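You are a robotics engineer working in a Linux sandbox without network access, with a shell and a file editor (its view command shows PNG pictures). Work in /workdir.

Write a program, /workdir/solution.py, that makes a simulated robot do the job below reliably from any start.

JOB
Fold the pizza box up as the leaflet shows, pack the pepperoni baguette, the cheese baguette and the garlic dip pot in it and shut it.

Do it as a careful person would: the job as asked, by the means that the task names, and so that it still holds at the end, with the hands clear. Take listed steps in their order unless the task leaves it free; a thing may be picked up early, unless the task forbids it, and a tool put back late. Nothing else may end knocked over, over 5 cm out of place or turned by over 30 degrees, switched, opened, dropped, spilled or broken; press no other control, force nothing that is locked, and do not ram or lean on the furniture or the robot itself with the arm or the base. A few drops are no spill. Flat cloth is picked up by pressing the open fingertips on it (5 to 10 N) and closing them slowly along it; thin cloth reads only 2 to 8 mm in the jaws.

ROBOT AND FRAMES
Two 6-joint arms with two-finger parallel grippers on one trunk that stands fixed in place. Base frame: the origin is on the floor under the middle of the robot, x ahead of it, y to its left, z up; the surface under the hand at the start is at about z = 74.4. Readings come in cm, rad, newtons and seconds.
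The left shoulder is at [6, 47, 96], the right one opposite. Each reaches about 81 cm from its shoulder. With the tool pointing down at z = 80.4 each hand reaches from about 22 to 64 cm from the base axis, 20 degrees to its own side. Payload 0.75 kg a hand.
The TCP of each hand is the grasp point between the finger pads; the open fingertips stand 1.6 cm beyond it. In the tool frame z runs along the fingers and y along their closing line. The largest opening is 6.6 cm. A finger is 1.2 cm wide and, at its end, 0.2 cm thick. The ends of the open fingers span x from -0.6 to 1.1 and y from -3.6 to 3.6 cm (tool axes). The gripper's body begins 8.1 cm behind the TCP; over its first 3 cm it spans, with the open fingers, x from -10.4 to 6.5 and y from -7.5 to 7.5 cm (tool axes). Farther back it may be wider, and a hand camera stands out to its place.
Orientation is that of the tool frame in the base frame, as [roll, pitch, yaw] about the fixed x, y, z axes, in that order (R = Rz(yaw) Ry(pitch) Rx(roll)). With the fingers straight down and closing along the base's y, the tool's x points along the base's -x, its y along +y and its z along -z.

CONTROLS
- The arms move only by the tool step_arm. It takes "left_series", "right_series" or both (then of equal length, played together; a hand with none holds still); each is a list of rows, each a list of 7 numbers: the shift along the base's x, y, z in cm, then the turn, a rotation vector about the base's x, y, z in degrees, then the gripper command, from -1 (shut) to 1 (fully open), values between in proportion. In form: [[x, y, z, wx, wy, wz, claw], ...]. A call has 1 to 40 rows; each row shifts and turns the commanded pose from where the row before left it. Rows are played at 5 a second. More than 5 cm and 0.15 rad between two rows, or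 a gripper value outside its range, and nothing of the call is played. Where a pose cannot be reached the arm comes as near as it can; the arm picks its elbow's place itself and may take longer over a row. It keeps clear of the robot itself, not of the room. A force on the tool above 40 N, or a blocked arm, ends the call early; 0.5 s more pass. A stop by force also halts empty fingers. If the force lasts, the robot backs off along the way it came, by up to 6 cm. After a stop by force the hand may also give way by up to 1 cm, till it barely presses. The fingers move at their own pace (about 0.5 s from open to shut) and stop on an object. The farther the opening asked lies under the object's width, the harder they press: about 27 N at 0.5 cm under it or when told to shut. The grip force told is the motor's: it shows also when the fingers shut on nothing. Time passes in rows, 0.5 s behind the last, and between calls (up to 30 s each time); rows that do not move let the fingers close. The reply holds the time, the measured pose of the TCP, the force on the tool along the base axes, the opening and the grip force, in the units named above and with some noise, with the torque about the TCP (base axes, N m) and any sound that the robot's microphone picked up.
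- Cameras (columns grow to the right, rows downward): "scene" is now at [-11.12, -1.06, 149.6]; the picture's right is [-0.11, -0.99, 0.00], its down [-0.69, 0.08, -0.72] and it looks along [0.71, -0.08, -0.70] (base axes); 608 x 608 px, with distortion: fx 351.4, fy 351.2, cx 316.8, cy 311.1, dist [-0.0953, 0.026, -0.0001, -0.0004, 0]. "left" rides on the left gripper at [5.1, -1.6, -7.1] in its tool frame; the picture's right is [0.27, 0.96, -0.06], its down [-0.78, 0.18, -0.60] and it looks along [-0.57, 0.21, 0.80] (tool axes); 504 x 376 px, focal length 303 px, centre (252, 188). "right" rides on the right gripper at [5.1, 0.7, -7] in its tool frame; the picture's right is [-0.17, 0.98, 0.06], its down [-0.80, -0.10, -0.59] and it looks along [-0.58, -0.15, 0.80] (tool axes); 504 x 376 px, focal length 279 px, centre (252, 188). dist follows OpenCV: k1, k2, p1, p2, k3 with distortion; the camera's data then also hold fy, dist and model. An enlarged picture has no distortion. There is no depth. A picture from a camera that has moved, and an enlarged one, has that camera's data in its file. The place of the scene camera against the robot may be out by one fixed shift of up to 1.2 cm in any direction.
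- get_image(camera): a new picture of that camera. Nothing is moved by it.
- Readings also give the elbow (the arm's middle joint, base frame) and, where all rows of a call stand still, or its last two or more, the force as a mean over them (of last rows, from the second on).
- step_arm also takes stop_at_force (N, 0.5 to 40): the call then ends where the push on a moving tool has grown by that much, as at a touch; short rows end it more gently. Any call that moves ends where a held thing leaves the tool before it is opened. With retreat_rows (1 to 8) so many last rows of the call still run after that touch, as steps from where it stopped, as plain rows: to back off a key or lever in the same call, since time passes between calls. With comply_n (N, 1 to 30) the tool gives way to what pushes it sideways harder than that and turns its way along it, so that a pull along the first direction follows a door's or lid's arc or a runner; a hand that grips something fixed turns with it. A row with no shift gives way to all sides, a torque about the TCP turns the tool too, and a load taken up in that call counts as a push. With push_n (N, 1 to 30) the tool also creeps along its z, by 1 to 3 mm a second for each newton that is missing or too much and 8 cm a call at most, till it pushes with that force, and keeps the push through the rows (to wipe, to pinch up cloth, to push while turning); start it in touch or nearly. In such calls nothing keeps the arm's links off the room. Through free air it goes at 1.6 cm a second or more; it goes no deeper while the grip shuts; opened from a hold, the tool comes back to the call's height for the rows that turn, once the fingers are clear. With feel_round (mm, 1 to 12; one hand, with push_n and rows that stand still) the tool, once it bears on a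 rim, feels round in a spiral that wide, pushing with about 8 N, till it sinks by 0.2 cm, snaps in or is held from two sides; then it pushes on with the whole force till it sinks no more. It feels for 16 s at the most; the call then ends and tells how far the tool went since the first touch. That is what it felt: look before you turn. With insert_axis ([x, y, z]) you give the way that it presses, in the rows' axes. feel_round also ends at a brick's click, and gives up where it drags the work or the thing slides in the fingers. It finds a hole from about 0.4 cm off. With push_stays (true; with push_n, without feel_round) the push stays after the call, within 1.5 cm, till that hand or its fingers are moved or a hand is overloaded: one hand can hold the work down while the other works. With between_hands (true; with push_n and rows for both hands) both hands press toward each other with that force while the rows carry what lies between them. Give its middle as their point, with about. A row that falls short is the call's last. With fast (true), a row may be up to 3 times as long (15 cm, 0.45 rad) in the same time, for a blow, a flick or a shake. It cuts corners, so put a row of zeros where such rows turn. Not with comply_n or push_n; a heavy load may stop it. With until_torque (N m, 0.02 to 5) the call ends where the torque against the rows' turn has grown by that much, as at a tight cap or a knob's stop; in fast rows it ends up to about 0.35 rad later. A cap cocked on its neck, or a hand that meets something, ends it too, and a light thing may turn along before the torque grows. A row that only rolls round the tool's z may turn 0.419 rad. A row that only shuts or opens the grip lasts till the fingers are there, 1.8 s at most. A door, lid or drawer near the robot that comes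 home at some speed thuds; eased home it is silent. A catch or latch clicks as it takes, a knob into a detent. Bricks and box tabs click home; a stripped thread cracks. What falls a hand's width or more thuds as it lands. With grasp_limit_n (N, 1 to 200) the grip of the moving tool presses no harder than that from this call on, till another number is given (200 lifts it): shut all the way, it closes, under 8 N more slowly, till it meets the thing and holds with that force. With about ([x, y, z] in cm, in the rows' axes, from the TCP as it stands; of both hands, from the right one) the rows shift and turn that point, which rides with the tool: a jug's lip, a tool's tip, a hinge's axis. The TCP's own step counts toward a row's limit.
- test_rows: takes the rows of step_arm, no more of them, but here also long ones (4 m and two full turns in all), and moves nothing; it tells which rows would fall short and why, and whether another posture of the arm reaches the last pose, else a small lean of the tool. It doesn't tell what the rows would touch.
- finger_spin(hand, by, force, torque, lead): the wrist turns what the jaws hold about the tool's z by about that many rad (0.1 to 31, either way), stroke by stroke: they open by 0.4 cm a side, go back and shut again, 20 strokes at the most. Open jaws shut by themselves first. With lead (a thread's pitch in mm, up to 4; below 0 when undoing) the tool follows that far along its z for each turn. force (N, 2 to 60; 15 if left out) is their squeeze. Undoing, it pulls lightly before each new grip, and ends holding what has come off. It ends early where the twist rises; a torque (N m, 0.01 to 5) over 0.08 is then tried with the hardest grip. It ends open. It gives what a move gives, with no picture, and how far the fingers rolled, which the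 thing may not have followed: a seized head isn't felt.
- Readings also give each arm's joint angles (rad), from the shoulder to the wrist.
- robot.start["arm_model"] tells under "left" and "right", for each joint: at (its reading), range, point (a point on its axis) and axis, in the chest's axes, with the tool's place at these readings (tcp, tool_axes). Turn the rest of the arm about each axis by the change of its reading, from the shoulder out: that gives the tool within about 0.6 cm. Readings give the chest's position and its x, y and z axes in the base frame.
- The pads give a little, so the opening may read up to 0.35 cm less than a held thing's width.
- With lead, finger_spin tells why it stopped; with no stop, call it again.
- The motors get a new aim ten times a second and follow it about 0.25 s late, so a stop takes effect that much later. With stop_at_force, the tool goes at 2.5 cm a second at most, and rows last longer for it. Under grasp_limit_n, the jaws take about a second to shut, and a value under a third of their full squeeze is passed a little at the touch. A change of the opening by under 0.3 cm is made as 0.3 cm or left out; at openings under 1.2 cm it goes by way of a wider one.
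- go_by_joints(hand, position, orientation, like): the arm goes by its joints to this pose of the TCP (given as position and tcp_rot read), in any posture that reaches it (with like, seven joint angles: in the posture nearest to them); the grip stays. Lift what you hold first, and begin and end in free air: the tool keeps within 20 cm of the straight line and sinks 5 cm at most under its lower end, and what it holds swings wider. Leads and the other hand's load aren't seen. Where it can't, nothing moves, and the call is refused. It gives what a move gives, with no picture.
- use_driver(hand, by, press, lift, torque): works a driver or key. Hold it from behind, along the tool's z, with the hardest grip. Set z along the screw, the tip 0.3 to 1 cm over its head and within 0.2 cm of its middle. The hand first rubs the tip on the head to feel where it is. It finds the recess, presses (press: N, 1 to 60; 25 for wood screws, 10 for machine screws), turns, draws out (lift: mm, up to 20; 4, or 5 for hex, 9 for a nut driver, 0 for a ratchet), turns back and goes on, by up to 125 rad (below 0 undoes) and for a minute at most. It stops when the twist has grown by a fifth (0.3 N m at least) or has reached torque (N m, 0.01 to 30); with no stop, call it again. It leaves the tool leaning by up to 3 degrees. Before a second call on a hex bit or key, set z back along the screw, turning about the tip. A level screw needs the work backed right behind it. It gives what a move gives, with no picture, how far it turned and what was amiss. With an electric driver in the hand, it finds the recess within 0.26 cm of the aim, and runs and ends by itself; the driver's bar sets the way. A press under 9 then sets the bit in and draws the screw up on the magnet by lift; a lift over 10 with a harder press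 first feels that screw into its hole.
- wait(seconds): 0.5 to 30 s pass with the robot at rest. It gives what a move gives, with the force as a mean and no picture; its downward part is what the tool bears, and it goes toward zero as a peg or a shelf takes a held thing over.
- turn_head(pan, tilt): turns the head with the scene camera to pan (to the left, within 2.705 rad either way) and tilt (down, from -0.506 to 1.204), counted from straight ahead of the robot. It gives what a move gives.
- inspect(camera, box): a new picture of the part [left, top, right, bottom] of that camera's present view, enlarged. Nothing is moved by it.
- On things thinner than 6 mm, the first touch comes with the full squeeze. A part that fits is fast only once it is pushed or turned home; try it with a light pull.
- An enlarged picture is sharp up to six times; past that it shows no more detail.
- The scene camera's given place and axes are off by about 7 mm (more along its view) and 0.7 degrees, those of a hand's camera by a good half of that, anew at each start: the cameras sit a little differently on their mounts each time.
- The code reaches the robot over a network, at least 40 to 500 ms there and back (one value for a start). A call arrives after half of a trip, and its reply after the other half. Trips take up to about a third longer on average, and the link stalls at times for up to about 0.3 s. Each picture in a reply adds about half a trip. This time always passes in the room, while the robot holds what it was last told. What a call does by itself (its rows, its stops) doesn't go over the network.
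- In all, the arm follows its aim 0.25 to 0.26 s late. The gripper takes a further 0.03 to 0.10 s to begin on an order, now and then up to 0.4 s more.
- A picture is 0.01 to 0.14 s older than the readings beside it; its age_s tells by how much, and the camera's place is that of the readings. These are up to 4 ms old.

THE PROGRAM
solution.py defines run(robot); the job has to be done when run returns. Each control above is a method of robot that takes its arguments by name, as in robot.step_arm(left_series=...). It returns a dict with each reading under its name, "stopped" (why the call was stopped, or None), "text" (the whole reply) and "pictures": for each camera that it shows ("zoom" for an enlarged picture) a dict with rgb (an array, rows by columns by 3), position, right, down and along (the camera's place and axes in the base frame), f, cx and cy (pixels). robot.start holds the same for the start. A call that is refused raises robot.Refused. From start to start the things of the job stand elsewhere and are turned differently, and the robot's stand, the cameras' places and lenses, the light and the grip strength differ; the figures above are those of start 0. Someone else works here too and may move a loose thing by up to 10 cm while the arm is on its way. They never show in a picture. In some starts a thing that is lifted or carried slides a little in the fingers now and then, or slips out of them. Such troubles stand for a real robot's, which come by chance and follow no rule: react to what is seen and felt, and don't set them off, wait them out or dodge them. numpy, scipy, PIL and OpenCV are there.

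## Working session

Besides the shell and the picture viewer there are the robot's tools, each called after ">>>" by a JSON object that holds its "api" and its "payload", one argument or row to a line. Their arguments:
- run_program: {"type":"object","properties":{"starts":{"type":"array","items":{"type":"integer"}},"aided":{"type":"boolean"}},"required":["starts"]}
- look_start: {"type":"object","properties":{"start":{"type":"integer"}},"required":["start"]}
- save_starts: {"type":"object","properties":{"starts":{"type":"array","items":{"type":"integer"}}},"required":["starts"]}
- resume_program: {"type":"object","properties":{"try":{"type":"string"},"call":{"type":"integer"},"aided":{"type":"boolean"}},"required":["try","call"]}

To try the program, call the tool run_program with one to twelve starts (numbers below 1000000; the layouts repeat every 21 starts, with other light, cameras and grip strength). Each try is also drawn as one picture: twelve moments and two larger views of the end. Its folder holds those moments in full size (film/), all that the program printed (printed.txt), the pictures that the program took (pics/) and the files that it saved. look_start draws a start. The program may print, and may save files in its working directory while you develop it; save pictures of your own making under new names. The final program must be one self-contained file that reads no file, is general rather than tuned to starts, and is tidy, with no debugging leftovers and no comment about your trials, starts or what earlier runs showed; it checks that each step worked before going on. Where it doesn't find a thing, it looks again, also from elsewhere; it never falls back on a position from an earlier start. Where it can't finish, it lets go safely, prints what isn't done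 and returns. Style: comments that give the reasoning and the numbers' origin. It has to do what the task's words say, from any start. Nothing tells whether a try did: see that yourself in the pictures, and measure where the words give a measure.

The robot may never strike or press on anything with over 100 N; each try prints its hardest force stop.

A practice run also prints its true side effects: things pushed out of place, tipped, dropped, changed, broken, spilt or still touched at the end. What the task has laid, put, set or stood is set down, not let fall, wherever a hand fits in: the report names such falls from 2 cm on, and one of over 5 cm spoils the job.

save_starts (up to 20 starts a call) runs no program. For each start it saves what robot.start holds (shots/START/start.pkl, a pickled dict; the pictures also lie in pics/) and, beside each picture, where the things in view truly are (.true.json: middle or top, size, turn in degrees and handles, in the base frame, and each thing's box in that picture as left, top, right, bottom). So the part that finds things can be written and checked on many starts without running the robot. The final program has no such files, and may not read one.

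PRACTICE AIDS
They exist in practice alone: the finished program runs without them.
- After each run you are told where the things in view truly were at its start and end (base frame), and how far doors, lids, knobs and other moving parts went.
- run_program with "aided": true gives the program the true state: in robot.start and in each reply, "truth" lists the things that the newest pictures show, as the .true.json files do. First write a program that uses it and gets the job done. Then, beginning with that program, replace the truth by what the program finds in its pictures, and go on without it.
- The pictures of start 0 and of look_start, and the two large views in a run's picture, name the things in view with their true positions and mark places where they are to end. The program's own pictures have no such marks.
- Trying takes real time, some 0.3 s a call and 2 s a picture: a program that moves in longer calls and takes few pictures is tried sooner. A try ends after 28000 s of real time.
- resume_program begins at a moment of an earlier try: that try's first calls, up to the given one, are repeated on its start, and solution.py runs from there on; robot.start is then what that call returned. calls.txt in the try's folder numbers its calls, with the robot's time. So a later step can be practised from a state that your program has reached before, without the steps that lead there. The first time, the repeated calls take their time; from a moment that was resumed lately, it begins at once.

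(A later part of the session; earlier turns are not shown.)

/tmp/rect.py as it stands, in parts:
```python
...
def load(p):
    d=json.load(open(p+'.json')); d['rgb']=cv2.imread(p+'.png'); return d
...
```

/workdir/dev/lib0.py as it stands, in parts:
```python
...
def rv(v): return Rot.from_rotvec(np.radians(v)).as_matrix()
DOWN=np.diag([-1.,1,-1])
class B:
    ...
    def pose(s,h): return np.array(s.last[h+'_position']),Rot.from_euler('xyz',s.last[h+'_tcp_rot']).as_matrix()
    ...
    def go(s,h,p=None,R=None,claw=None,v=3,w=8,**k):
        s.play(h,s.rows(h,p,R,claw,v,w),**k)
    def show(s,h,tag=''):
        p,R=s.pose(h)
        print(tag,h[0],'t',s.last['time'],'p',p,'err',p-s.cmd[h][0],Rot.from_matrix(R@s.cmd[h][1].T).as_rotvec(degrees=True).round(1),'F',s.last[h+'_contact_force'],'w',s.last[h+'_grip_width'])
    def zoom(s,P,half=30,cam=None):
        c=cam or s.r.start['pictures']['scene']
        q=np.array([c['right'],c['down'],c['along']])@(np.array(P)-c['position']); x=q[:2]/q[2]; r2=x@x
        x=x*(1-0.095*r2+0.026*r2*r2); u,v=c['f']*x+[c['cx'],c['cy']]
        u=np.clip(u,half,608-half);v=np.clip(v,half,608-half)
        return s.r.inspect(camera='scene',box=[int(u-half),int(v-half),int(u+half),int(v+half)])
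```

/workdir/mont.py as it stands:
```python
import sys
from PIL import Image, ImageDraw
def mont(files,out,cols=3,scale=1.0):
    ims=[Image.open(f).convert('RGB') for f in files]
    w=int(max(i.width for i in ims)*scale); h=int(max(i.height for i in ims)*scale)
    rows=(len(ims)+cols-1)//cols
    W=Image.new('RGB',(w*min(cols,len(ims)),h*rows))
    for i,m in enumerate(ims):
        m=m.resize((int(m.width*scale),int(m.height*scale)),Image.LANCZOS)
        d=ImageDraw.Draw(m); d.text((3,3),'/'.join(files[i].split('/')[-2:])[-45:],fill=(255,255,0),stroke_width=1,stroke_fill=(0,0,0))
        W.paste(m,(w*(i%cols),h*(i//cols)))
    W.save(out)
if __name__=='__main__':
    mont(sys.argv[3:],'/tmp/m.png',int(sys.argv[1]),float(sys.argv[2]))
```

View /tmp/m.png

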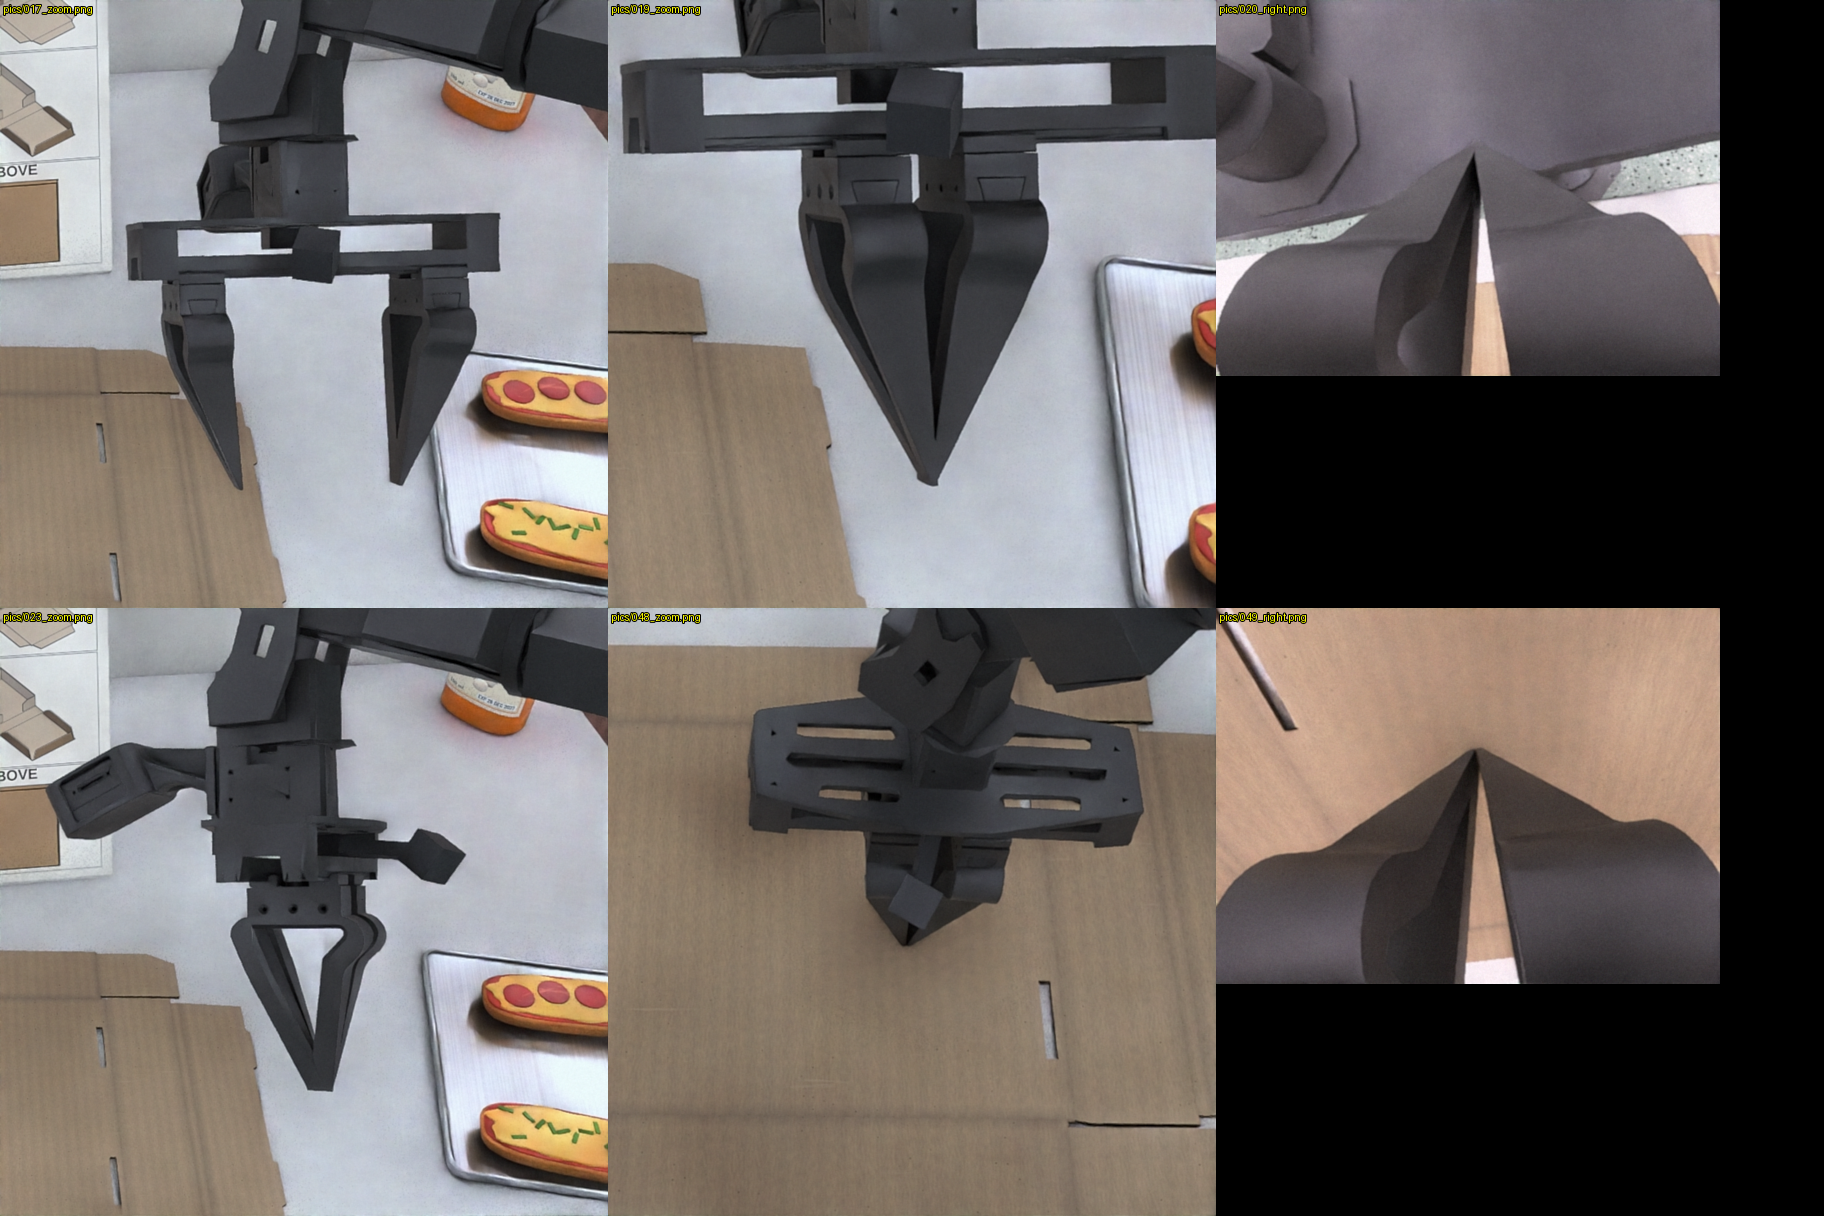

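```bash
cd /workdir
cat >> dev/lib0.py <<'E'
    def truth(s):
        if not hasattr(s,'T'): s.T={}
        for t in s.last.get('truth') or []: s.T[t['name'].replace('pizza box ','')]=t
        return s.T
    def look(s): 
        r=s.r.get_image(camera='scene'); s.last=dict(s.last,truth=r.get('truth')); s.truth()
    def frame(s):
        t=s.truth()['pizza box']; s.Rb=rv([0,0,t['yaw']]); 
        if not hasattr(s,'z0'): s.z0=t['foot_top_z'][0]
        s.pb=np.array([*t['centre'][:2],s.z0])
    def W(s,p): return s.pb+s.Rb@np.array(p,float)
    def ang(s,*names):
        T=s.truth(); t=T['pizza box']; fresh=[x['name'].replace('pizza box ','') for x in s.last.get('truth') or []]
        return f"box {t['centre']} {t['yaw']} tilt {t['tilt']} "+' '.join(f"{n}={T[n]['now']:.0f}{'' if n in fresh else '?'}" for n in (names or [n for n in T if 'now' in T[n]]) if n in T)
    def touch(s,h,step=0.4,n=15):
        z=s.pose(h)[0][2]
        for i in range(n):
            s.go(h,s.cmd[h][0]-[0,0,step]); z1=s.pose(h)[0][2]
            if z-z1<0.3*step and i>0: return z1
            z=z1
        print('no touch')
def tool(zdir,ydir):
    z=np.array(zdir,float); z/=np.linalg.norm(z); y=np.array(ydir,float); y-=z*(y@z); y/=np.linalg.norm(y)
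    return np.array([np.cross(y,z),y,z]).T
E
cat > dev/e2.py <<'E'
def run(robot):
    b=B(robot); b.frame()
    b.go('left',b.W([-2,20,3.5]),b.Rb@DOWN); b.touch('left'); b.go('left',b.cmd['left'][0]-[0,0,0.5]); b.show('left')
    h='right'
    R=b.Rb@rv([0,-20,0])@tool([0,0,-1],[-1,0,0]); tip=np.array([0.25,3.3,1.6])
    def at(p,**k): b.go(h,b.W(p)-R@tip,R,**k)
    def rep(t=''):
        p,Q=b.pose(h); print(t,b.Rb.T@(p+Q@tip-b.pb),b.Rb.T@b.last[h+'_contact_force'],b.ang('left side','left front ear'))
    at([-16.2,-5,8]); at([-16.2,-5,1.5]); b.touch(h); b.look(); rep('touch')
    z=(b.Rb.T@(b.cmd[h][0]+R@tip-b.pb))[2]+0.3; print(z)
    robot.get_image(camera='right');b.look()
    for x in (-15.5,-15,-14.5,-14): at([x,-5,z],v=0.4); rep(x)
    for a in (10,20,30,45,60,75,90,105,120):
        at([-10.17-3.8*np.cos(np.radians(a)),-5,z+3.8*np.sin(np.radians(a))],v=0.4); rep(a)
        if a in (30,90): b.zoom(b.W([-10,-5,2]),50); b.look()
    at([-14,-5,4],v=1); rep('back')
    b.last=robot.wait(seconds=10); rep('wait')
E
cat dev/lib0.py dev/e2.py > solution.py
```

```text
(no output)
```

>>> {"api": "run_program", "payload": {
  "starts": [0],
  "aided": true
}}

```text
start 0: the program ran to its end; ended at 57 s after 36 calls; force stops 0; side effects: pizza box lid is still touched; picture: runs/004_start0/film.png
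truly, at the start (base frame, cm): pizza box middle [41.9, -10.1, 74.5], turned -8.0 degrees; pepperoni baguette middle [44.8, -55.5, 75.6], turned -104.0 degrees; pizza box inside top [41.9, -10.0, 74.7], turned -8.0 degrees; cheese baguette middle [33.3, -50.2, 75.6], turned -112.0 degrees; garlic dip pot middle [41.2, 39.2, 75.5], turned -126.0 degrees; pizza box left back ear middle [31.2, 4.5, 74.5], turned to 0.0 degrees (shut 90.0, open 0.0); pizza box left side middle [29.4, -8.4, 74.5], turned to 0.0 degrees (shut 90.0, open 0.0); pizza box back wall middle [43.6, 2.8, 74.5], turned to -0.0 degrees (shut 90.0, open 0.0); pizza box left lid wing middle [33.9, 17.1, 74.5], turned to 0.0 degrees (shut 90.0, open 0.0); pizza box inner wall middle [39.3, -28.5, 74.5], turned to 0.0 degrees (shut 90.0, open 0.0); pizza box wall top middle [39.7, -25.8, 74.5], turned to 0.0 degrees (shut 90.0, open 0.0); baking tray middle [40.0, -52.2, 74.9], turned 73.0 degrees; pizza box front wall middle [40.1, -23.1, 74.5], turned to -0.0 degrees (shut 90.0, open 0.0); pizza box lid middle [45.3, 15.2, 74.5], turned to 0.0 degrees (shut 90.0, open 0.0); pizza box left front ear middle [27.6, -21.6, 74.5], turned to -0.0 degrees (shut 90.0, open 0.0); pizza box right back ear middle [56.0, 1.1, 74.5], turned to 0.0 degrees (shut 90.0, open 0.0)
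truly, at the end (base frame, cm): pizza box middle [41.9, -10.2, 74.5], turned -8.0 degrees; pizza box inside top [41.9, -10.0, 74.7], turned -8.0 degrees; cheese baguette middle [33.3, -50.2, 75.6], turned -112.0 degrees; garlic dip pot middle [41.2, 39.2, 75.5], turned -126.0 degrees; pizza box lid middle [45.4, 15.2, 74.5], turned to 0.0 degrees (shut 90.0, open 0.0); pizza box left side middle [29.5, -8.5, 74.5], turned to 0.0 degrees (shut 90.0, open 0.0); pizza box back wall middle [43.7, 2.8, 74.5], turned to -0.0 degrees (shut 90.0, open 0.0); pizza box left front ear middle [27.7, -21.6, 74.5], turned to 0.0 degrees (shut 90.0, open 0.0); pizza box left lid wing middle [33.9, 17.1, 74.5], turned to 0.0 degrees (shut 90.0, open 0.0); pizza box left back ear middle [31.2, 4.4, 74.5], turned to -0.0 degrees (shut 90.0, open 0.0); pizza box right lid wing middle [56.9, 13.9, 74.5], turned to 0.0 degrees (shut 90.0, open 0.0); pizza box front wall middle [40.1, -23.2, 74.5], turned to -0.0 degrees (shut 90.0, open 0.0); pizza box right back ear middle [56.1, 1.0, 74.5], turned to -0.0 degrees (shut 90.0, open 0.0); pizza box wall top middle [39.8, -25.9, 74.5], turned to -0.0 degrees (shut 90.0, open 0.0); pizza box lid flap middle [47.0, 27.2, 74.5], turned to 0.0 degrees (shut 90.0, open 0.0); pizza box inner wall middle [39.4, -28.5, 74.5], turned to -0.0 degrees (shut 90.0, open 0.0)
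truly, parts that move: pizza box left back ear turns from 90 (shut) to 0 (open) degrees: 0 at the start, 0 to 0 on the way, -0 at the end; pizza box left side turns from 90 (shut) to 0 (open) degrees: 0 at the start, 0 to 0 on the way, 0 at the end; pizza box back wall turns from 90 (shut) to 0 (open) degrees: -0 at the start, -0 to -0 on the way, -0 at the end; pizza box left lid wing turns from 90 (shut) to 0 (open) degrees: 0 at the start, 0 to 0 on the way, 0 at the end; pizza box inner wall turns from 90 (shut) to 0 (open) degrees: 0 at the start, 0 to 0 on the way, -0 at the end; pizza box wall top turns from 90 (shut) to 0 (open) degrees: 0 at the start, 0 to 0 on the way, -0 at the end; pizza box front wall turns from 90 (shut) to 0 (open) degrees: -0 at the start, -0 to -0 on the way, -0 at the end; pizza box lid turns from 90 (shut) to 0 (open) degrees: 0 at the start, 0 to 0 on the way, 0 at the end
 l t 10.5 p [42.44 10.11 76.22] err [-0.26  0.13  1.22] [-0.5  0.1  0.2] F [-9.5, 9.4, 15.4] w 6.59
touch [-15.82  -5.09   0.6 ] [1.7  0.14 6.7 ] box [41.9, -10.2, 74.5] -8.0 tilt 0 left side=0 left front ear=0
0.19999999999997725
-15.5 [-15.53  -5.3    0.56] [-1.55 -4.06  2.6 ] box [41.9, -10.2, 74.5] -8.0 tilt 0 left side=0 left front ear=0
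-15 [-15.16  -5.46   0.52] [-3.04 -7.8   4.  ] box [41.9, -10.2, 74.5] -8.0 tilt 0 left side=0 left front ear=0
-14.5 [-14.63  -5.51   0.53] [-2.9  -8.08  4.4 ] box [41.9, -10.2, 74.5] -8.0 tilt 0 left side=0 left front ear=0
-14 [-14.07  -5.4    0.58] [-2.63 -7.84  4.8 ] box [41.9, -10.2, 74.5] -8.0 tilt 0 left side=0 left front ear=0
10 [-14.12  -5.62   0.58] [-0.7  -2.22 -4.1 ] box [41.9, -10.2, 74.5] -8.0 tilt 0 left side=0 left front ear=0
20 [-14.04  -5.8    0.84] [-0.63  0.92 -9.  ] box [41.9, -10.2, 74.5] -8.0 tilt 0 left side=0 left front ear=0
30 [-13.75  -5.79   1.5 ] [ 0.07  0.92 -8.7 ] box [41.9, -10.2, 74.5] -8.0 tilt 0 left side=0 left front ear=0
45 [-13.2   -5.78   2.24] [ 0.93  0.54 -9.3 ] box [41.9, -10.2, 74.5] -8.0 tilt 0 left side=0 left front ear=0
60 [-12.4   -5.73   2.77] [ 0.21 -0.07 -7.8 ] box [41.9, -10.2, 74.5] -8.0 tilt 0 left side=0 left front ear=0
75 [-11.53  -5.72   3.14] [ 0.18  0.13 -8.  ] box [41.9, -10.2, 74.5] -8.0 tilt 0 left side=0 left front ear=0
90 [-10.47  -5.67   3.5 ] [-0.39 -2.28 -6.1 ] box [41.9, -10.2, 74.5] -8.0 tilt 0 left side=0 left front ear=0
105 [-9.49 -5.46  3.9 ] [-3.45 -6.34 -0.2 ] box [41.9, -10.2, 74.5] -8.0 tilt 0 left side=0 left front ear=0
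120 [-8.56 -5.44  3.8 ] [-4.69 -8.33  3.9 ] box [41.9, -10.2, 74.5] -8.0 tilt 0 left side=0 left front ear=0
back [-13.98  -5.36   3.55] [ 3.09  9.62 -7.6 ] box [41.9, -10.2, 74.5] -8.0 tilt 0 left side=0 left front ear=0
wait [-13.97  -5.42   3.55] [ 4.51 10.33 -8.  ] box [41.9, -10.2, 74.5] -8.0 tilt 0 left side=0 left front ear=0
```

```bash
cd /workdir; python3 mont.py 2 1 $(ls runs/004_start0/pics/*.png | grep -v 000_ | grep -v scene | head -2)
```

```text
(no output)
```

View /tmp/m.png

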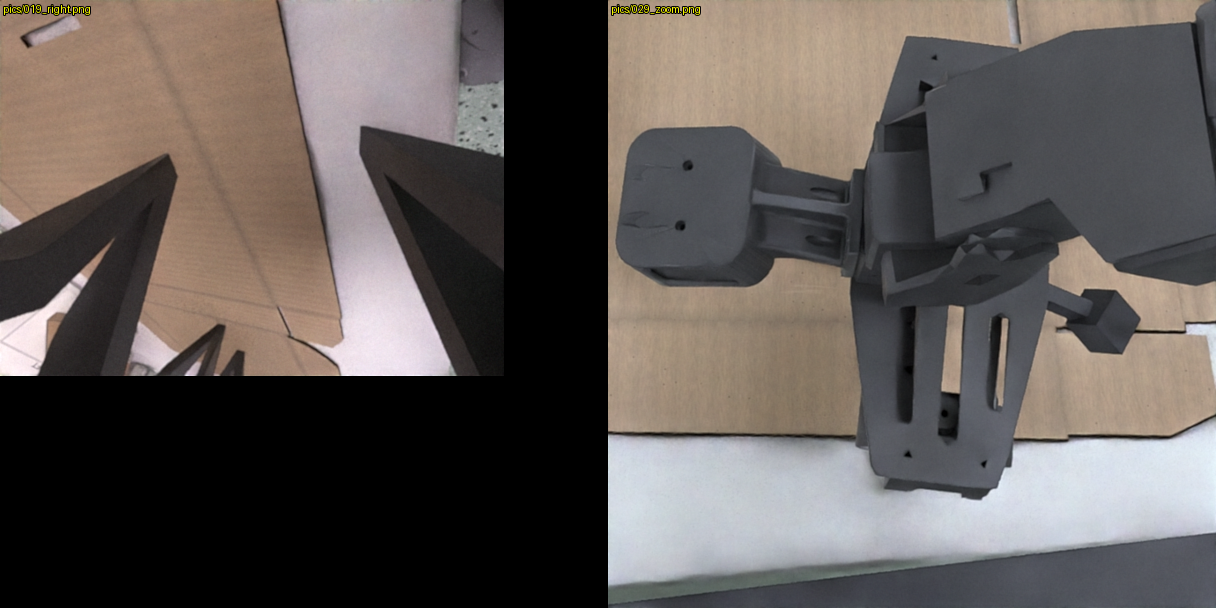

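```bash
cd /workdir; cat > dev/e3.py <<'E'
def run(robot):
    import pickle
    b=B(robot); b.frame(); rng=np.random.default_rng(1); L=[]
    def log(h,tag,pic=None): L.append(dict(h=h,tag=tag,cmd=b.cmd[h],r={k:v for k,v in b.last.items() if k not in('pictures','truth')},pic=pic))
    b.go('left',[28,45,100]); b.go('right',[28,-45,100])
    robot.turn_head(pan=0,tilt=0.95); log('left','scene',robot.get_image(camera='scene')['pictures']['scene'])
    log('left','scene',robot.inspect(camera='scene',box=[140,140,470,470])['pictures']['zoom'])
    for h,s in (('right',-1),('left',1)):
        for i,(x,y,z,yaw,tx,ty) in enumerate([(34,18,90,0,0,0),(34,18,90,-80,0,0),(34,18,90,60,0,0),(48,18,90,0,0,0),(48,18,90,-80,0,0),(44,5,90,-30,0,0),(40,18,88,-80,0,20),(32,15,88,-80,0,-20),(40,5,86,-60,-25,0),(36,18,84,0,0,0)]):
            R=rv([s*tx,ty,0])@rv([0,0,s*yaw])@DOWN
            b.go(h,[x,s*y,z],R); log(h,'pose',robot.get_image(camera=h)['pictures'][h])
            for k in range(4):
                b.go(h,b.cmd[h][0]+rng.normal(0,1.2,3),rv(rng.normal(0,3,3))@R,v=rng.choice([.5,1,3])); log(h,'jit')
        b.go(h,[40,s*15,85],DOWN,claw=-1)
        for (x,y) in ((38,15),(46,12)):
            b.go(h,[x,s*y,b.z0+4])
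            for z in np.arange(3,0.4,-0.4): b.go(h,[x,s*y,b.z0+z]); log(h,'press',robot.get_image(camera=h)['pictures'][h] if z<0.7 or z>2.9 else None)
            b.go(h,[x,s*y,b.z0+4])
        b.go(h,[28,s*45,100],DOWN,claw=1)
    pickle.dump((L,robot.start['truth']),open('log.pkl','wb'))
E
cat dev/lib0.py dev/e3.py > solution.py
```

```text
(no output)
```

>>> {"api": "run_program", "payload": {
  "starts": [0,9,2],
  "aided": true
}}

```text
start 0: the program ran to its end; ended at 255 s after 173 calls; force stops 0; side effects: none; picture: runs/005_start0/film.png
truly, at the start (base frame, cm): pizza box middle [41.9, -10.1, 74.5], turned -8.0 degrees; pepperoni baguette middle [44.8, -55.5, 75.6], turned -104.0 degrees; pizza box inside top [41.9, -10.0, 74.7], turned -8.0 degrees; cheese baguette middle [33.3, -50.2, 75.6], turned -112.0 degrees; garlic dip pot middle [41.2, 39.2, 75.5], turned -126.0 degrees; pizza box left back ear middle [31.2, 4.5, 74.5], turned to 0.0 degrees (shut 90.0, open 0.0); pizza box left side middle [29.4, -8.4, 74.5], turned to 0.0 degrees (shut 90.0, open 0.0); pizza box back wall middle [43.6, 2.8, 74.5], turned to -0.0 degrees (shut 90.0, open 0.0); pizza box left lid wing middle [33.9, 17.1, 74.5], turned to 0.0 degrees (shut 90.0, open 0.0); pizza box inner wall middle [39.3, -28.5, 74.5], turned to 0.0 degrees (shut 90.0, open 0.0); pizza box wall top middle [39.7, -25.8, 74.5], turned to 0.0 degrees (shut 90.0, open 0.0); baking tray middle [40.0, -52.2, 74.9], turned 73.0 degrees; pizza box front wall middle [40.1, -23.1, 74.5], turned to -0.0 degrees (shut 90.0, open 0.0); pizza box lid middle [45.3, 15.2, 74.5], turned to 0.0 degrees (shut 90.0, open 0.0); pizza box left front ear middle [27.6, -21.6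, 74.5], turned to -0.0 degrees (shut 90.0, open 0.0); pizza box right back ear middle [56.0, 1.1, 74.5], turned to 0.0 degrees (shut 90.0, open 0.0)
truly, at the end (base frame, cm): pizza box middle [42.0, -10.1, 74.5], turned -8.0 degrees; pepperoni baguette middle [44.8, -55.5, 75.6], turned -104.0 degrees; pizza box inside top [42.0, -10.0, 74.7], turned -8.0 degrees; cheese baguette middle [33.3, -50.2, 75.6], turned -112.0 degrees; garlic dip pot middle [41.2, 39.2, 75.5], turned -126.0 degrees; baking tray middle [40.0, -52.2, 74.9], turned 73.0 degrees; pizza box inner wall middle [39.5, -28.5, 74.5], turned to -0.0 degrees (shut 90.0, open 0.0); pizza box wall top middle [39.9, -25.8, 74.5], turned to -0.0 degrees (shut 90.0, open 0.0); pizza box left front ear middle [27.8, -21.5, 74.5], turned to 0.0 degrees (shut 90.0, open 0.0); pizza box front wall middle [40.2, -23.1, 74.5], turned to 0.0 degrees (shut 90.0, open 0.0); pizza box lid flap middle [47.1, 27.3, 74.5], turned to 0.0 degrees (shut 90.0, open 0.0); pizza box left lid wing middle [34.0, 17.2, 74.5], turned to 0.1 degrees (shut 90.0, open 0.0); pizza box right front ear middle [52.6, -25.0, 74.5], turned to 0.0 degrees (shut 90.0, open 0.0); pizza box lid middle [45.5, 15.3, 74.5], turned to 0.0 degrees (shut 90.0, open 0.0); pizza box left side middle [29.6, -8.4, 74.5], turned to 0.0 degrees (shut 90.0, open 0.0)
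truly, parts that move: pizza box left back ear turns from 90 (shut) to 0 (open) degrees: 0 at the start, 0 to 0 on the way, 0 at the end; pizza box left side turns from 90 (shut) to 0 (open) degrees: 0 at the start, 0 to 0 on the way, 0 at the end; pizza box back wall turns from 90 (shut) to 0 (open) degrees: -0 at the start, -0 to -0 on the way, -0 at the end; pizza box left lid wing turns from 90 (shut) to 0 (open) degrees: 0 at the start, 0 to 0.1 on the way, 0.1 at the end; pizza box inner wall turns from 90 (shut) to 0 (open) degrees: 0 at the start, 0 to 0 on the way, -0 at the end; pizza box wall top turns from 90 (shut) to 0 (open) degrees: 0 at the start, 0 to 0 on the way, -0 at the end; pizza box front wall turns from 90 (shut) to 0 (open) degrees: -0 at the start, -0 to -0 on the way, 0 at the end; pizza box lid turns from 90 (shut) to 0 (open) degrees: 0 at the start, 0 to 0 on the way, 0 at the end

start 9: the program ran to its end; ended at 189 s after 173 calls; force stops 0; side effects: none; picture: runs/005_start9/film.png
truly, at the start (base frame, cm): pizza box middle [42.9, -2.8, 74.4], turned 1.0 degrees; pepperoni baguette middle [55.3, -37.5, 75.6], turned 64.0 degrees; pizza box inside top [42.9, -2.6, 74.5], turned 1.0 degrees; cheese baguette middle [58.1, -49.3, 75.6], turned -127.0 degrees; garlic dip pot middle [58.8, 42.0, 75.4], turned 92.0 degrees; pizza box left back ear middle [30.1, 10.0, 74.4], turned to 0.0 degrees (shut 90.0, open 0.0); pizza box back wall middle [42.7, 10.3, 74.4], turned to -0.0 degrees (shut 90.0, open 0.0); pizza box left side middle [30.4, -3.0, 74.4], turned to 0.0 degrees (shut 90.0, open 0.0); pizza box wall top middle [43.3, -18.6, 74.4], turned to 0.0 degrees (shut 90.0, open 0.0); pizza box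 left lid wing middle [30.8, 22.9, 74.4], turned to 0.0 degrees (shut 90.0, open 0.0); pizza box inner wall middle [43.3, -21.3, 74.4], turned to 0.0 degrees (shut 90.0, open 0.0); pizza box front wall middle [43.2, -15.8, 74.4], turned to -0.0 degrees (shut 90.0, open 0.0); pizza box left front ear middle [30.7, -16.3, 74.4], turned to -0.0 degrees (shut 90.0, open 0.0); pizza box lid middle [42.4, 22.9, 74.4], turned to 0.0 degrees (shut 90.0, open 0.0); pizza box right back ear middle [55.2, 10.5, 74.4], turned to 0.0 degrees (shut 90.0, open 0.0); pizza box right side middle [55.5, -2.5, 74.4], turned to 0.0 degrees (shut 90.0, open 0.0)
truly, at the end (base frame, cm): pizza box middle [43.2, -2.9, 74.4], turned 1.0 degrees; pepperoni baguette middle [55.3, -37.5, 75.6], turned 64.0 degrees; pizza box inside top [43.2, -2.7, 74.5], turned 1.0 degrees; cheese baguette middle [58.1, -49.3, 75.6], turned -127.0 degrees; garlic dip pot middle [58.8, 42.0, 75.4], turned 92.0 degrees; pizza box lid flap middle [42.4, 34.8, 74.4], turned to 0.0 degrees (shut 90.0, open 0.0); pizza box left lid wing middle [31.1, 22.8, 74.4], turned to 0.1 degrees (shut 90.0, open 0.0); pizza box lid middle [42.7, 22.7, 74.4], turned to 0.0 degrees (shut 90.0, open 0.0); baking tray middle [56.1, -43.1, 74.8], turned 36.0 degrees; pizza box inner wall middle [43.6, -21.4, 74.4], turned to -0.0 degrees (shut 90.0, open 0.0); pizza box left front ear middle [31.0, -16.4, 74.4], turned to 0.0 degrees (shut 90.0, open 0.0); pizza box wall top middle [43.6, -18.7, 74.4], turned to 0.0 degrees (shut 90.0, open 0.0); pizza box front wall middle [43.5, -16.0, 74.4], turned to 0.0 degrees (shut 90.0, open 0.0); pizza box right lid wing middle [54.3, 23.3, 74.4], turned to 0.0 degrees (shut 90.0,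 open 0.0); pizza box left back ear middle [30.4, 9.9, 74.4], turned to 0.0 degrees (shut 90.0, open 0.0)
truly, parts that move: pizza box left back ear turns from 90 (shut) to 0 (open) degrees: 0 at the start, 0 to 0 on the way, 0 at the end; pizza box back wall turns from 90 (shut) to 0 (open) degrees: -0 at the start, -0.1 to -0 on the way, -0 at the end; pizza box left side turns from 90 (shut) to 0 (open) degrees: 0 at the start, 0 to 0 on the way, 0 at the end; pizza box wall top turns from 90 (shut) to 0 (open) degrees: 0 at the start, 0 to 0 on the way, 0 at the end; pizza box left lid wing turns from 90 (shut) to 0 (open) degrees: 0 at the start, 0 to 0.1 on the way, 0.1 at the end; pizza box inner wall turns from 90 (shut) to 0 (open) degrees: 0 at the start, 0 to 0 on the way, -0 at the end; pizza box front wall turns from 90 (shut) to 0 (open) degrees: -0 at the start, -0 to -0 on the way, 0 at the end; pizza box left front ear turns from 90 (shut) to 0 (open) degrees: -0 at the start, -0 to -0 on the way, 0 at the end

start 2: the program ran to its end; ended at 205 s after 173 calls; force stops 0; side effects: none; picture: runs/005_start2/film.png
truly, at the start (base frame, cm): pizza box middle [42.3, -15.3, 74.6], turned 3.0 degrees; pepperoni baguette middle [29.9, -47.8, 75.7], turned 60.0 degrees; pizza box inside top [42.3, -15.2, 74.8], turned 3.0 degrees; cheese baguette middle [33.3, -55.1, 75.7], turned 27.0 degrees; garlic dip pot middle [49.1, 30.0, 75.7], turned 46.0 degrees; baking tray middle [31.5, -50.9, 74.9], turned -135.0 degrees; pizza box inner wall middle [43.2, -33.8, 74.6], turned to 0.0 degrees (shut 90.0, open 0.0); pizza box wall top middle [43.1, -31.1, 74.6], turned to -0.0 degrees (shut 90.0, open 0.0); pizza box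 left front ear middle [30.4, -29.2, 74.6], turned to -0.0 degrees (shut 90.0, open 0.0); pizza box left back ear middle [29.1, -3.0, 74.6], turned to 0.0 degrees (shut 90.0, open 0.0); pizza box front wall middle [42.9, -28.4, 74.6], turned to -0.0 degrees (shut 90.0, open 0.0); pizza box left lid wing middle [29.4, 10.0, 74.6], turned to 0.0 degrees (shut 90.0, open 0.0); pizza box back wall middle [41.6, -2.3, 74.6], turned to -0.0 degrees (shut 90.0, open 0.0); pizza box left side middle [29.7, -16.0, 74.6], turned to 0.0 degrees (shut 90.0, open 0.0); pizza box lid middle [41.0, 10.2, 74.6], turned to -0.0 degrees (shut 90.0, open 0.0); pizza box right front ear middle [55.5, -27.9, 74.6], turned to -0.0 degrees (shut 90.0, open 0.0)
truly, at the end (base frame, cm): pizza box middle [42.7, -15.4, 74.6], turned 3.0 degrees; pepperoni baguette middle [29.9, -47.8, 75.7], turned 60.0 degrees; pizza box inside top [42.6, -15.2, 74.8], turned 3.0 degrees; cheese baguette middle [33.3, -55.1, 75.7], turned 27.0 degrees; garlic dip pot middle [49.1, 30.0, 75.7], turned 46.0 degrees; baking tray middle [31.5, -50.9, 74.9], turned -135.0 degrees; pizza box left front ear middle [30.8, -29.2, 74.6], turned to 0.0 degrees (shut 90.0, open 0.0); pizza box inner wall middle [43.6, -33.9, 74.6], turned to -0.0 degrees (shut 90.0, open 0.0); pizza box wall top middle [43.5, -31.2, 74.6], turned to -0.0 degrees (shut 90.0, open 0.0); pizza box front wall middle [43.3, -28.4, 74.6], turned to 0.0 degrees (shut 90.0, open 0.0); pizza box lid flap middle [40.7, 22.3, 74.6], turned to 0.0 degrees (shut 90.0, open 0.0); pizza box left side middle [30.1, -16.0, 74.6], turned to 0.0 degrees (shut 90.0, open 0.0); pizza box right front ear middle [55.9, -28.0, 74.6], turned to 0.0 degrees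 (shut 90.0, open 0.0); pizza box left lid wing middle [29.7, 10.0, 74.6], turned to 0.0 degrees (shut 90.0, open 0.0)
truly, parts that move: pizza box inner wall turns from 90 (shut) to 0 (open) degrees: 0 at the start, 0 to 0 on the way, -0 at the end; pizza box wall top turns from 90 (shut) to 0 (open) degrees: -0 at the start, -0 to -0 on the way, -0 at the end; pizza box left front ear turns from 90 (shut) to 0 (open) degrees: -0 at the start, -0 to -0 on the way, 0 at the end; pizza box left back ear turns from 90 (shut) to 0 (open) degrees: 0 at the start, 0 to 0 on the way, 0 at the end; pizza box front wall turns from 90 (shut) to 0 (open) degrees: -0 at the start, -0 to -0 on the way, 0 at the end; pizza box left lid wing turns from 90 (shut) to 0 (open) degrees: 0 at the start, 0 to 0 on the way, 0 at the end; pizza box back wall turns from 90 (shut) to 0 (open) degrees: -0 at the start, -0 to -0 on the way, 0 at the end; pizza box left side turns from 90 (shut) to 0 (open) degrees: 0 at the start, 0 to 0 on the way, 0 at the end
```

```bash
cd /workdir; cat > dev/kin.py <<'E'
import numpy as np
from scipy.spatial.transform import Rotation as Rot
SH={'left':np.array([6.,47,96]),'right':np.array([6.,-47,96])}
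UP,OFF,FORE,HAND=30.585,0.19596,30.0,19.97
def rz(a): c,s=np.cos(a),np.sin(a); return np.array([[c,-s,0],[s,c,0],[0,0,1]])
def ry(a): c,s=np.cos(a),np.sin(a); return np.array([[c,0,s],[0,1,0],[-s,0,c]])
def q6(h,q7):
    q=np.delete(np.array(q7,float),2)
    return q*[-1,1,1,-1,1,-1] if h=='left' else q
def fk(h,q):
    R0=rz(q[0]); e=SH[h]+R0@ry(q[1]+OFF)[:,2]*UP; R2=R0@ry(q[1]+q[2]); w=e+R2[:,2]*FORE
    R3=R2@rz(q[3]); R4=R3@ry(q[4]); R=R4@rz(q[5]); p=w+R[:,2]*HAND
    ax=np.array([[0,0,1],R0[:,1],R0[:,1],R2[:,2],R3[:,1],R[:,2]]); pt=np.array([SH[h],SH[h],e,w,w,w])
    J=np.vstack([np.cross(ax,(p-pt)/100).T,ax.T])
    return p,R,J
def ik(h,p,R):
    w=p-R[:,2]*HAND-SH[h]; q0=np.arctan2(w[1],w[0]); d=np.linalg.norm(w)
    c=(d*d-UP*UP-FORE*FORE)/(2*UP*FORE)
    if abs(c)>1: return None
    bend=np.arccos(c); q1=np.arctan2(np.hypot(*w[:2]),w[2])-np.arctan2(FORE*np.sin(bend),UP+FORE*c)-OFF; q2=bend+OFF
    M=(rz(q0)@ry(q1+q2)).T@R
    return np.array([q0,q1,q2,np.arctan2(M[1,2],M[0,2]),np.arccos(np.clip(M[2,2],-1,1)),np.arctan2(M[2,1],-M[2,0])])
E
cat > /tmp/id.py <<'E'
import sys; sys.path.insert(0,'dev')
from kin import *; import pickle
np.set_printoptions(precision=2,suppress=True,linewidth=200)
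for s in (0,9,2):
  L,_=pickle.load(open(f'runs/005_start{s}/log.pkl','rb'))
  for h in ('right','left'):
    D=[];T=[];E=[];tags=[];Q=[]
    for l in L:
        if l['h']!=h or l['tag']=='scene': continue
        r=l['r']; q=q6(h,r[h+'_joint angles']); p,R,J=fk(h,q)
        Rm=Rot.from_euler('xyz',r[h+'_tcp_rot']).as_matrix()
        E.append(np.r_[p-r[h+'_position'],Rot.from_matrix(R@Rm.T).as_rotvec(degrees=True)])
        q=ik(h,np.array(r[h+'_position']),Rm)
        qc=ik(h,*l['cmd'])
        if qc is None: continue
        D.append(qc-q); T.append(-J.T@np.r_[r[h+'_contact_force'],r[h+'_ft_torque']]); tags.append(l['tag']); Q.append(q)
    D=np.array(D);T=np.array(T);tags=np.array(tags);Q=np.array(Q)
    print(s,h,'fk err',np.abs(E).max(0))
    for j in range(6):
        A=np.c_[D[:,j],np.ones(len(D))]; k=np.linalg.lstsq(A,T[:,j],rcond=None)[0]; f=tags!='press'
        print('  j',j,'K,b',k,'res',np.std(A@k-T[:,j]).round(2),'dq mrad pct',np.percentile(D[f,j]*1e3,[3,15,50,85,97]),'tau',np.percentile(T[f,j],[3,15,50,85,97]))
E
python3 /tmp/id.py
```

```text
0 right fk err [0.08 0.07 0.09 0.17 0.16 0.21]
  j 0 K,b [26.98 -0.01] res 0.41 dq mrad pct [-2.49 -0.1   5.24 12.13 14.67] tau [-0.69 -0.35  0.05  0.55  1.15]
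  j 1 K,b [55.79  0.7 ] res 1.82 dq mrad pct [-36.5  -30.16  -7.29   4.81  10.05] tau [-2.29 -1.34 -0.46  0.49  1.97]
  j 2 K,b [252.02   0.48] res 2.26 dq mrad pct [-16.29 -10.89  -0.89   9.16  18.94] tau [-4.69 -3.62  1.32  3.89  4.93]
  j 3 K,b [0.98 0.  ] res 0.14 dq mrad pct [-26.1  -13.77  -2.68   5.59  15.96] tau [-0.23 -0.15 -0.01  0.17  0.29]
  j 4 K,b [-88.95  -0.49] res 2.23 dq mrad pct [-22.64 -13.04  -4.33   3.73   9.68] tau [-3.74 -2.18  0.32  3.12  3.81]
  j 5 K,b [ 0.07 -0.01] res 0.05 dq mrad pct [-6.46 -3.29  4.59 18.51 33.68] tau [-0.08 -0.05 -0.01  0.04  0.08]
0 left fk err [0.05 0.06 0.06 0.14 0.16 0.16]
  j 0 K,b [-4.58  0.03] res 0.38 dq mrad pct [-37.15 -30.69  -6.51   0.74   8.88] tau [-0.69 -0.31  0.18  0.52  0.74]
  j 1 K,b [19.67 -0.56] res 1.66 dq mrad pct [-38.31 -11.33  17.22  61.08  95.32] tau [-2.46 -1.51 -0.5   0.62  1.69]
  j 2 K,b [2.4  0.19] res 3.41 dq mrad pct [-164.43 -131.23  -11.6    14.69   41.2 ] tau [-4.66 -3.98 -0.32  4.37  5.29]
  j 3 K,b [-0.9   0.03] res 0.13 dq mrad pct [-21.15   6.23  22.04 120.57 144.79] tau [-0.31 -0.17 -0.    0.12  0.21]
  j 4 K,b [-4.89  0.11] res 2.31 dq mrad pct [-50.19 -33.31  -1.81  51.71 138.65] tau [-3.06 -2.37 -0.03  3.2   4.04]
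  j 5 K,b [0.   0.01] res 0.05 dq mrad pct [-188.55 -156.22  -22.88   -1.54   13.23] tau [-0.07 -0.05  0.    0.05  0.1 ]
9 right fk err [0.08 0.07 0.07 0.18 0.2  0.17]
  j 0 K,b [19.16 -0.  ] res 0.45 dq mrad pct [-4.59  1.23  7.66 13.49 18.38] tau [-0.71 -0.4   0.06  0.71  1.09]
  j 1 K,b [38.04  0.09] res 1.78 dq mrad pct [-32.53 -20.87  -0.19  16.75  25.25] tau [-2.13 -1.64 -0.54  0.33  2.05]
  j 2 K,b [121.28   1.11] res 3.05 dq mrad pct [-29.31 -18.43  -4.85  11.65  20.54] tau [-5.26 -4.33  1.09  4.26  5.5 ]
  j 3 K,b [0.62 0.  ] res 0.16 dq mrad pct [-41.29 -26.19 -11.65   0.25  19.85] tau [-0.31 -0.21  0.    0.14  0.31]
  j 4 K,b [-87.73  -0.51] res 2.14 dq mrad pct [-28.41 -23.95  -9.9    6.42  13.59] tau [-4.12 -2.52  0.28  3.02  4.29]
  j 5 K,b [-0.3 -0. ] res 0.04 dq mrad pct [-12.18  -4.29   8.62  23.89  49.26] tau [-0.08 -0.04  0.01  0.05  0.06]
9 left fk err [0.09 0.07 0.07 0.19 0.16 0.23]
  j 0 K,b [-7.5  -0.02] res 0.36 dq mrad pct [-35.5  -30.28  -6.82   2.17   8.49] tau [-0.74 -0.36  0.06  0.49  0.74]
  j 1 K,b [25.11 -0.66] res 1.82 dq mrad pct [-32.97 -10.87  16.93  64.91  96.14] tau [-2.32 -1.11 -0.48  0.51  1.41]
  j 2 K,b [2.33 0.26] res 3.28 dq mrad pct [-163.48 -128.87  -19.35   12.04   29.64] tau [-4.67 -3.84  1.43  4.19  4.89]
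  j 3 K,b [-0.26  0.01] res 0.14 dq mrad pct [-23.01   2.84  17.45 110.62 147.4 ] tau [-0.28 -0.18  0.03  0.15  0.22]
  j 4 K,b [-5.99  0.22] res 2.31 dq mrad pct [-41.77 -24.25   1.99  57.13 139.57] tau [-3.02 -2.32  0.44  3.13  3.9 ]
  j 5 K,b [-0.05  0.  ] res 0.05 dq mrad pct [-191.37 -148.66  -19.17   -2.35   13.89] tau [-0.07 -0.04  0.    0.06  0.11]
2 right fk err [0.08 0.07 0.07 0.16 0.24 0.17]
  j 0 K,b [15.8   0.03] res 0.44 dq mrad pct [-2.56 -0.97  6.01 11.52 13.45] tau [-0.76 -0.27  0.03  0.64  1.01]
  j 1 K,b [63.    0.51] res 1.93 dq mrad pct [-32.85 -24.23  -2.67   8.4   11.55] tau [-2.26 -1.32 -0.66  0.33  2.08]
  j 2 K,b [200.75   1.07] res 2.66 dq mrad pct [-27.06 -15.71  -4.87   4.8   16.84] tau [-4.79 -4.    0.63  4.08  4.97]
  j 3 K,b [ 2.66 -0.01] res 0.14 dq mrad pct [-20.65 -12.35  -1.57  10.05  15.89] tau [-0.33 -0.12 -0.02  0.14  0.29]
  j 4 K,b [-76.98  -0.46] res 2.31 dq mrad pct [-21.49 -12.94  -2.63   7.21  13.92] tau [-3.77 -2.46  0.12  3.01  3.95]
  j 5 K,b [-0.18 -0.01] res 0.04 dq mrad pct [-9.17 -6.13  3.3  16.73 26.81] tau [-0.07 -0.05 -0.01  0.03  0.07]
2 left fk err [0.07 0.09 0.06 0.17 0.17 0.15]
  j 0 K,b [-4.97  0.01] res 0.36 dq mrad pct [-38.21 -33.45  -8.32  -2.13   6.86] tau [-0.69 -0.24  0.06  0.41  0.91]
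  j 1 K,b [24.13 -0.88] res 1.73 dq mrad pct [-31.23  -2.74  25.49  60.27  95.74] tau [-2.2  -1.46 -0.58  0.34  1.54]
  j 2 K,b [3.73 0.13] res 3.11 dq mrad pct [-167.79 -127.42  -25.03    7.18   29.67] tau [-4.19 -3.63 -0.84  3.95  4.9 ]
  j 3 K,b [-1.09  0.04] res 0.14 dq mrad pct [-21.61  10.23  19.3  112.3  136.8 ] tau [-0.32 -0.15  0.01  0.17  0.26]
  j 4 K,b [-6.35  0.1 ] res 2.19 dq mrad pct [-46.7  -31.01   4.64  48.83 140.97] tau [-2.89 -2.31  0.04  3.04  3.84]
  j 5 K,b [0.03 0.01] res 0.05 dq mrad pct [-181.72 -145.67  -23.19   -5.56   15.92] tau [-0.06 -0.04  0.01  0.06  0.08]
```

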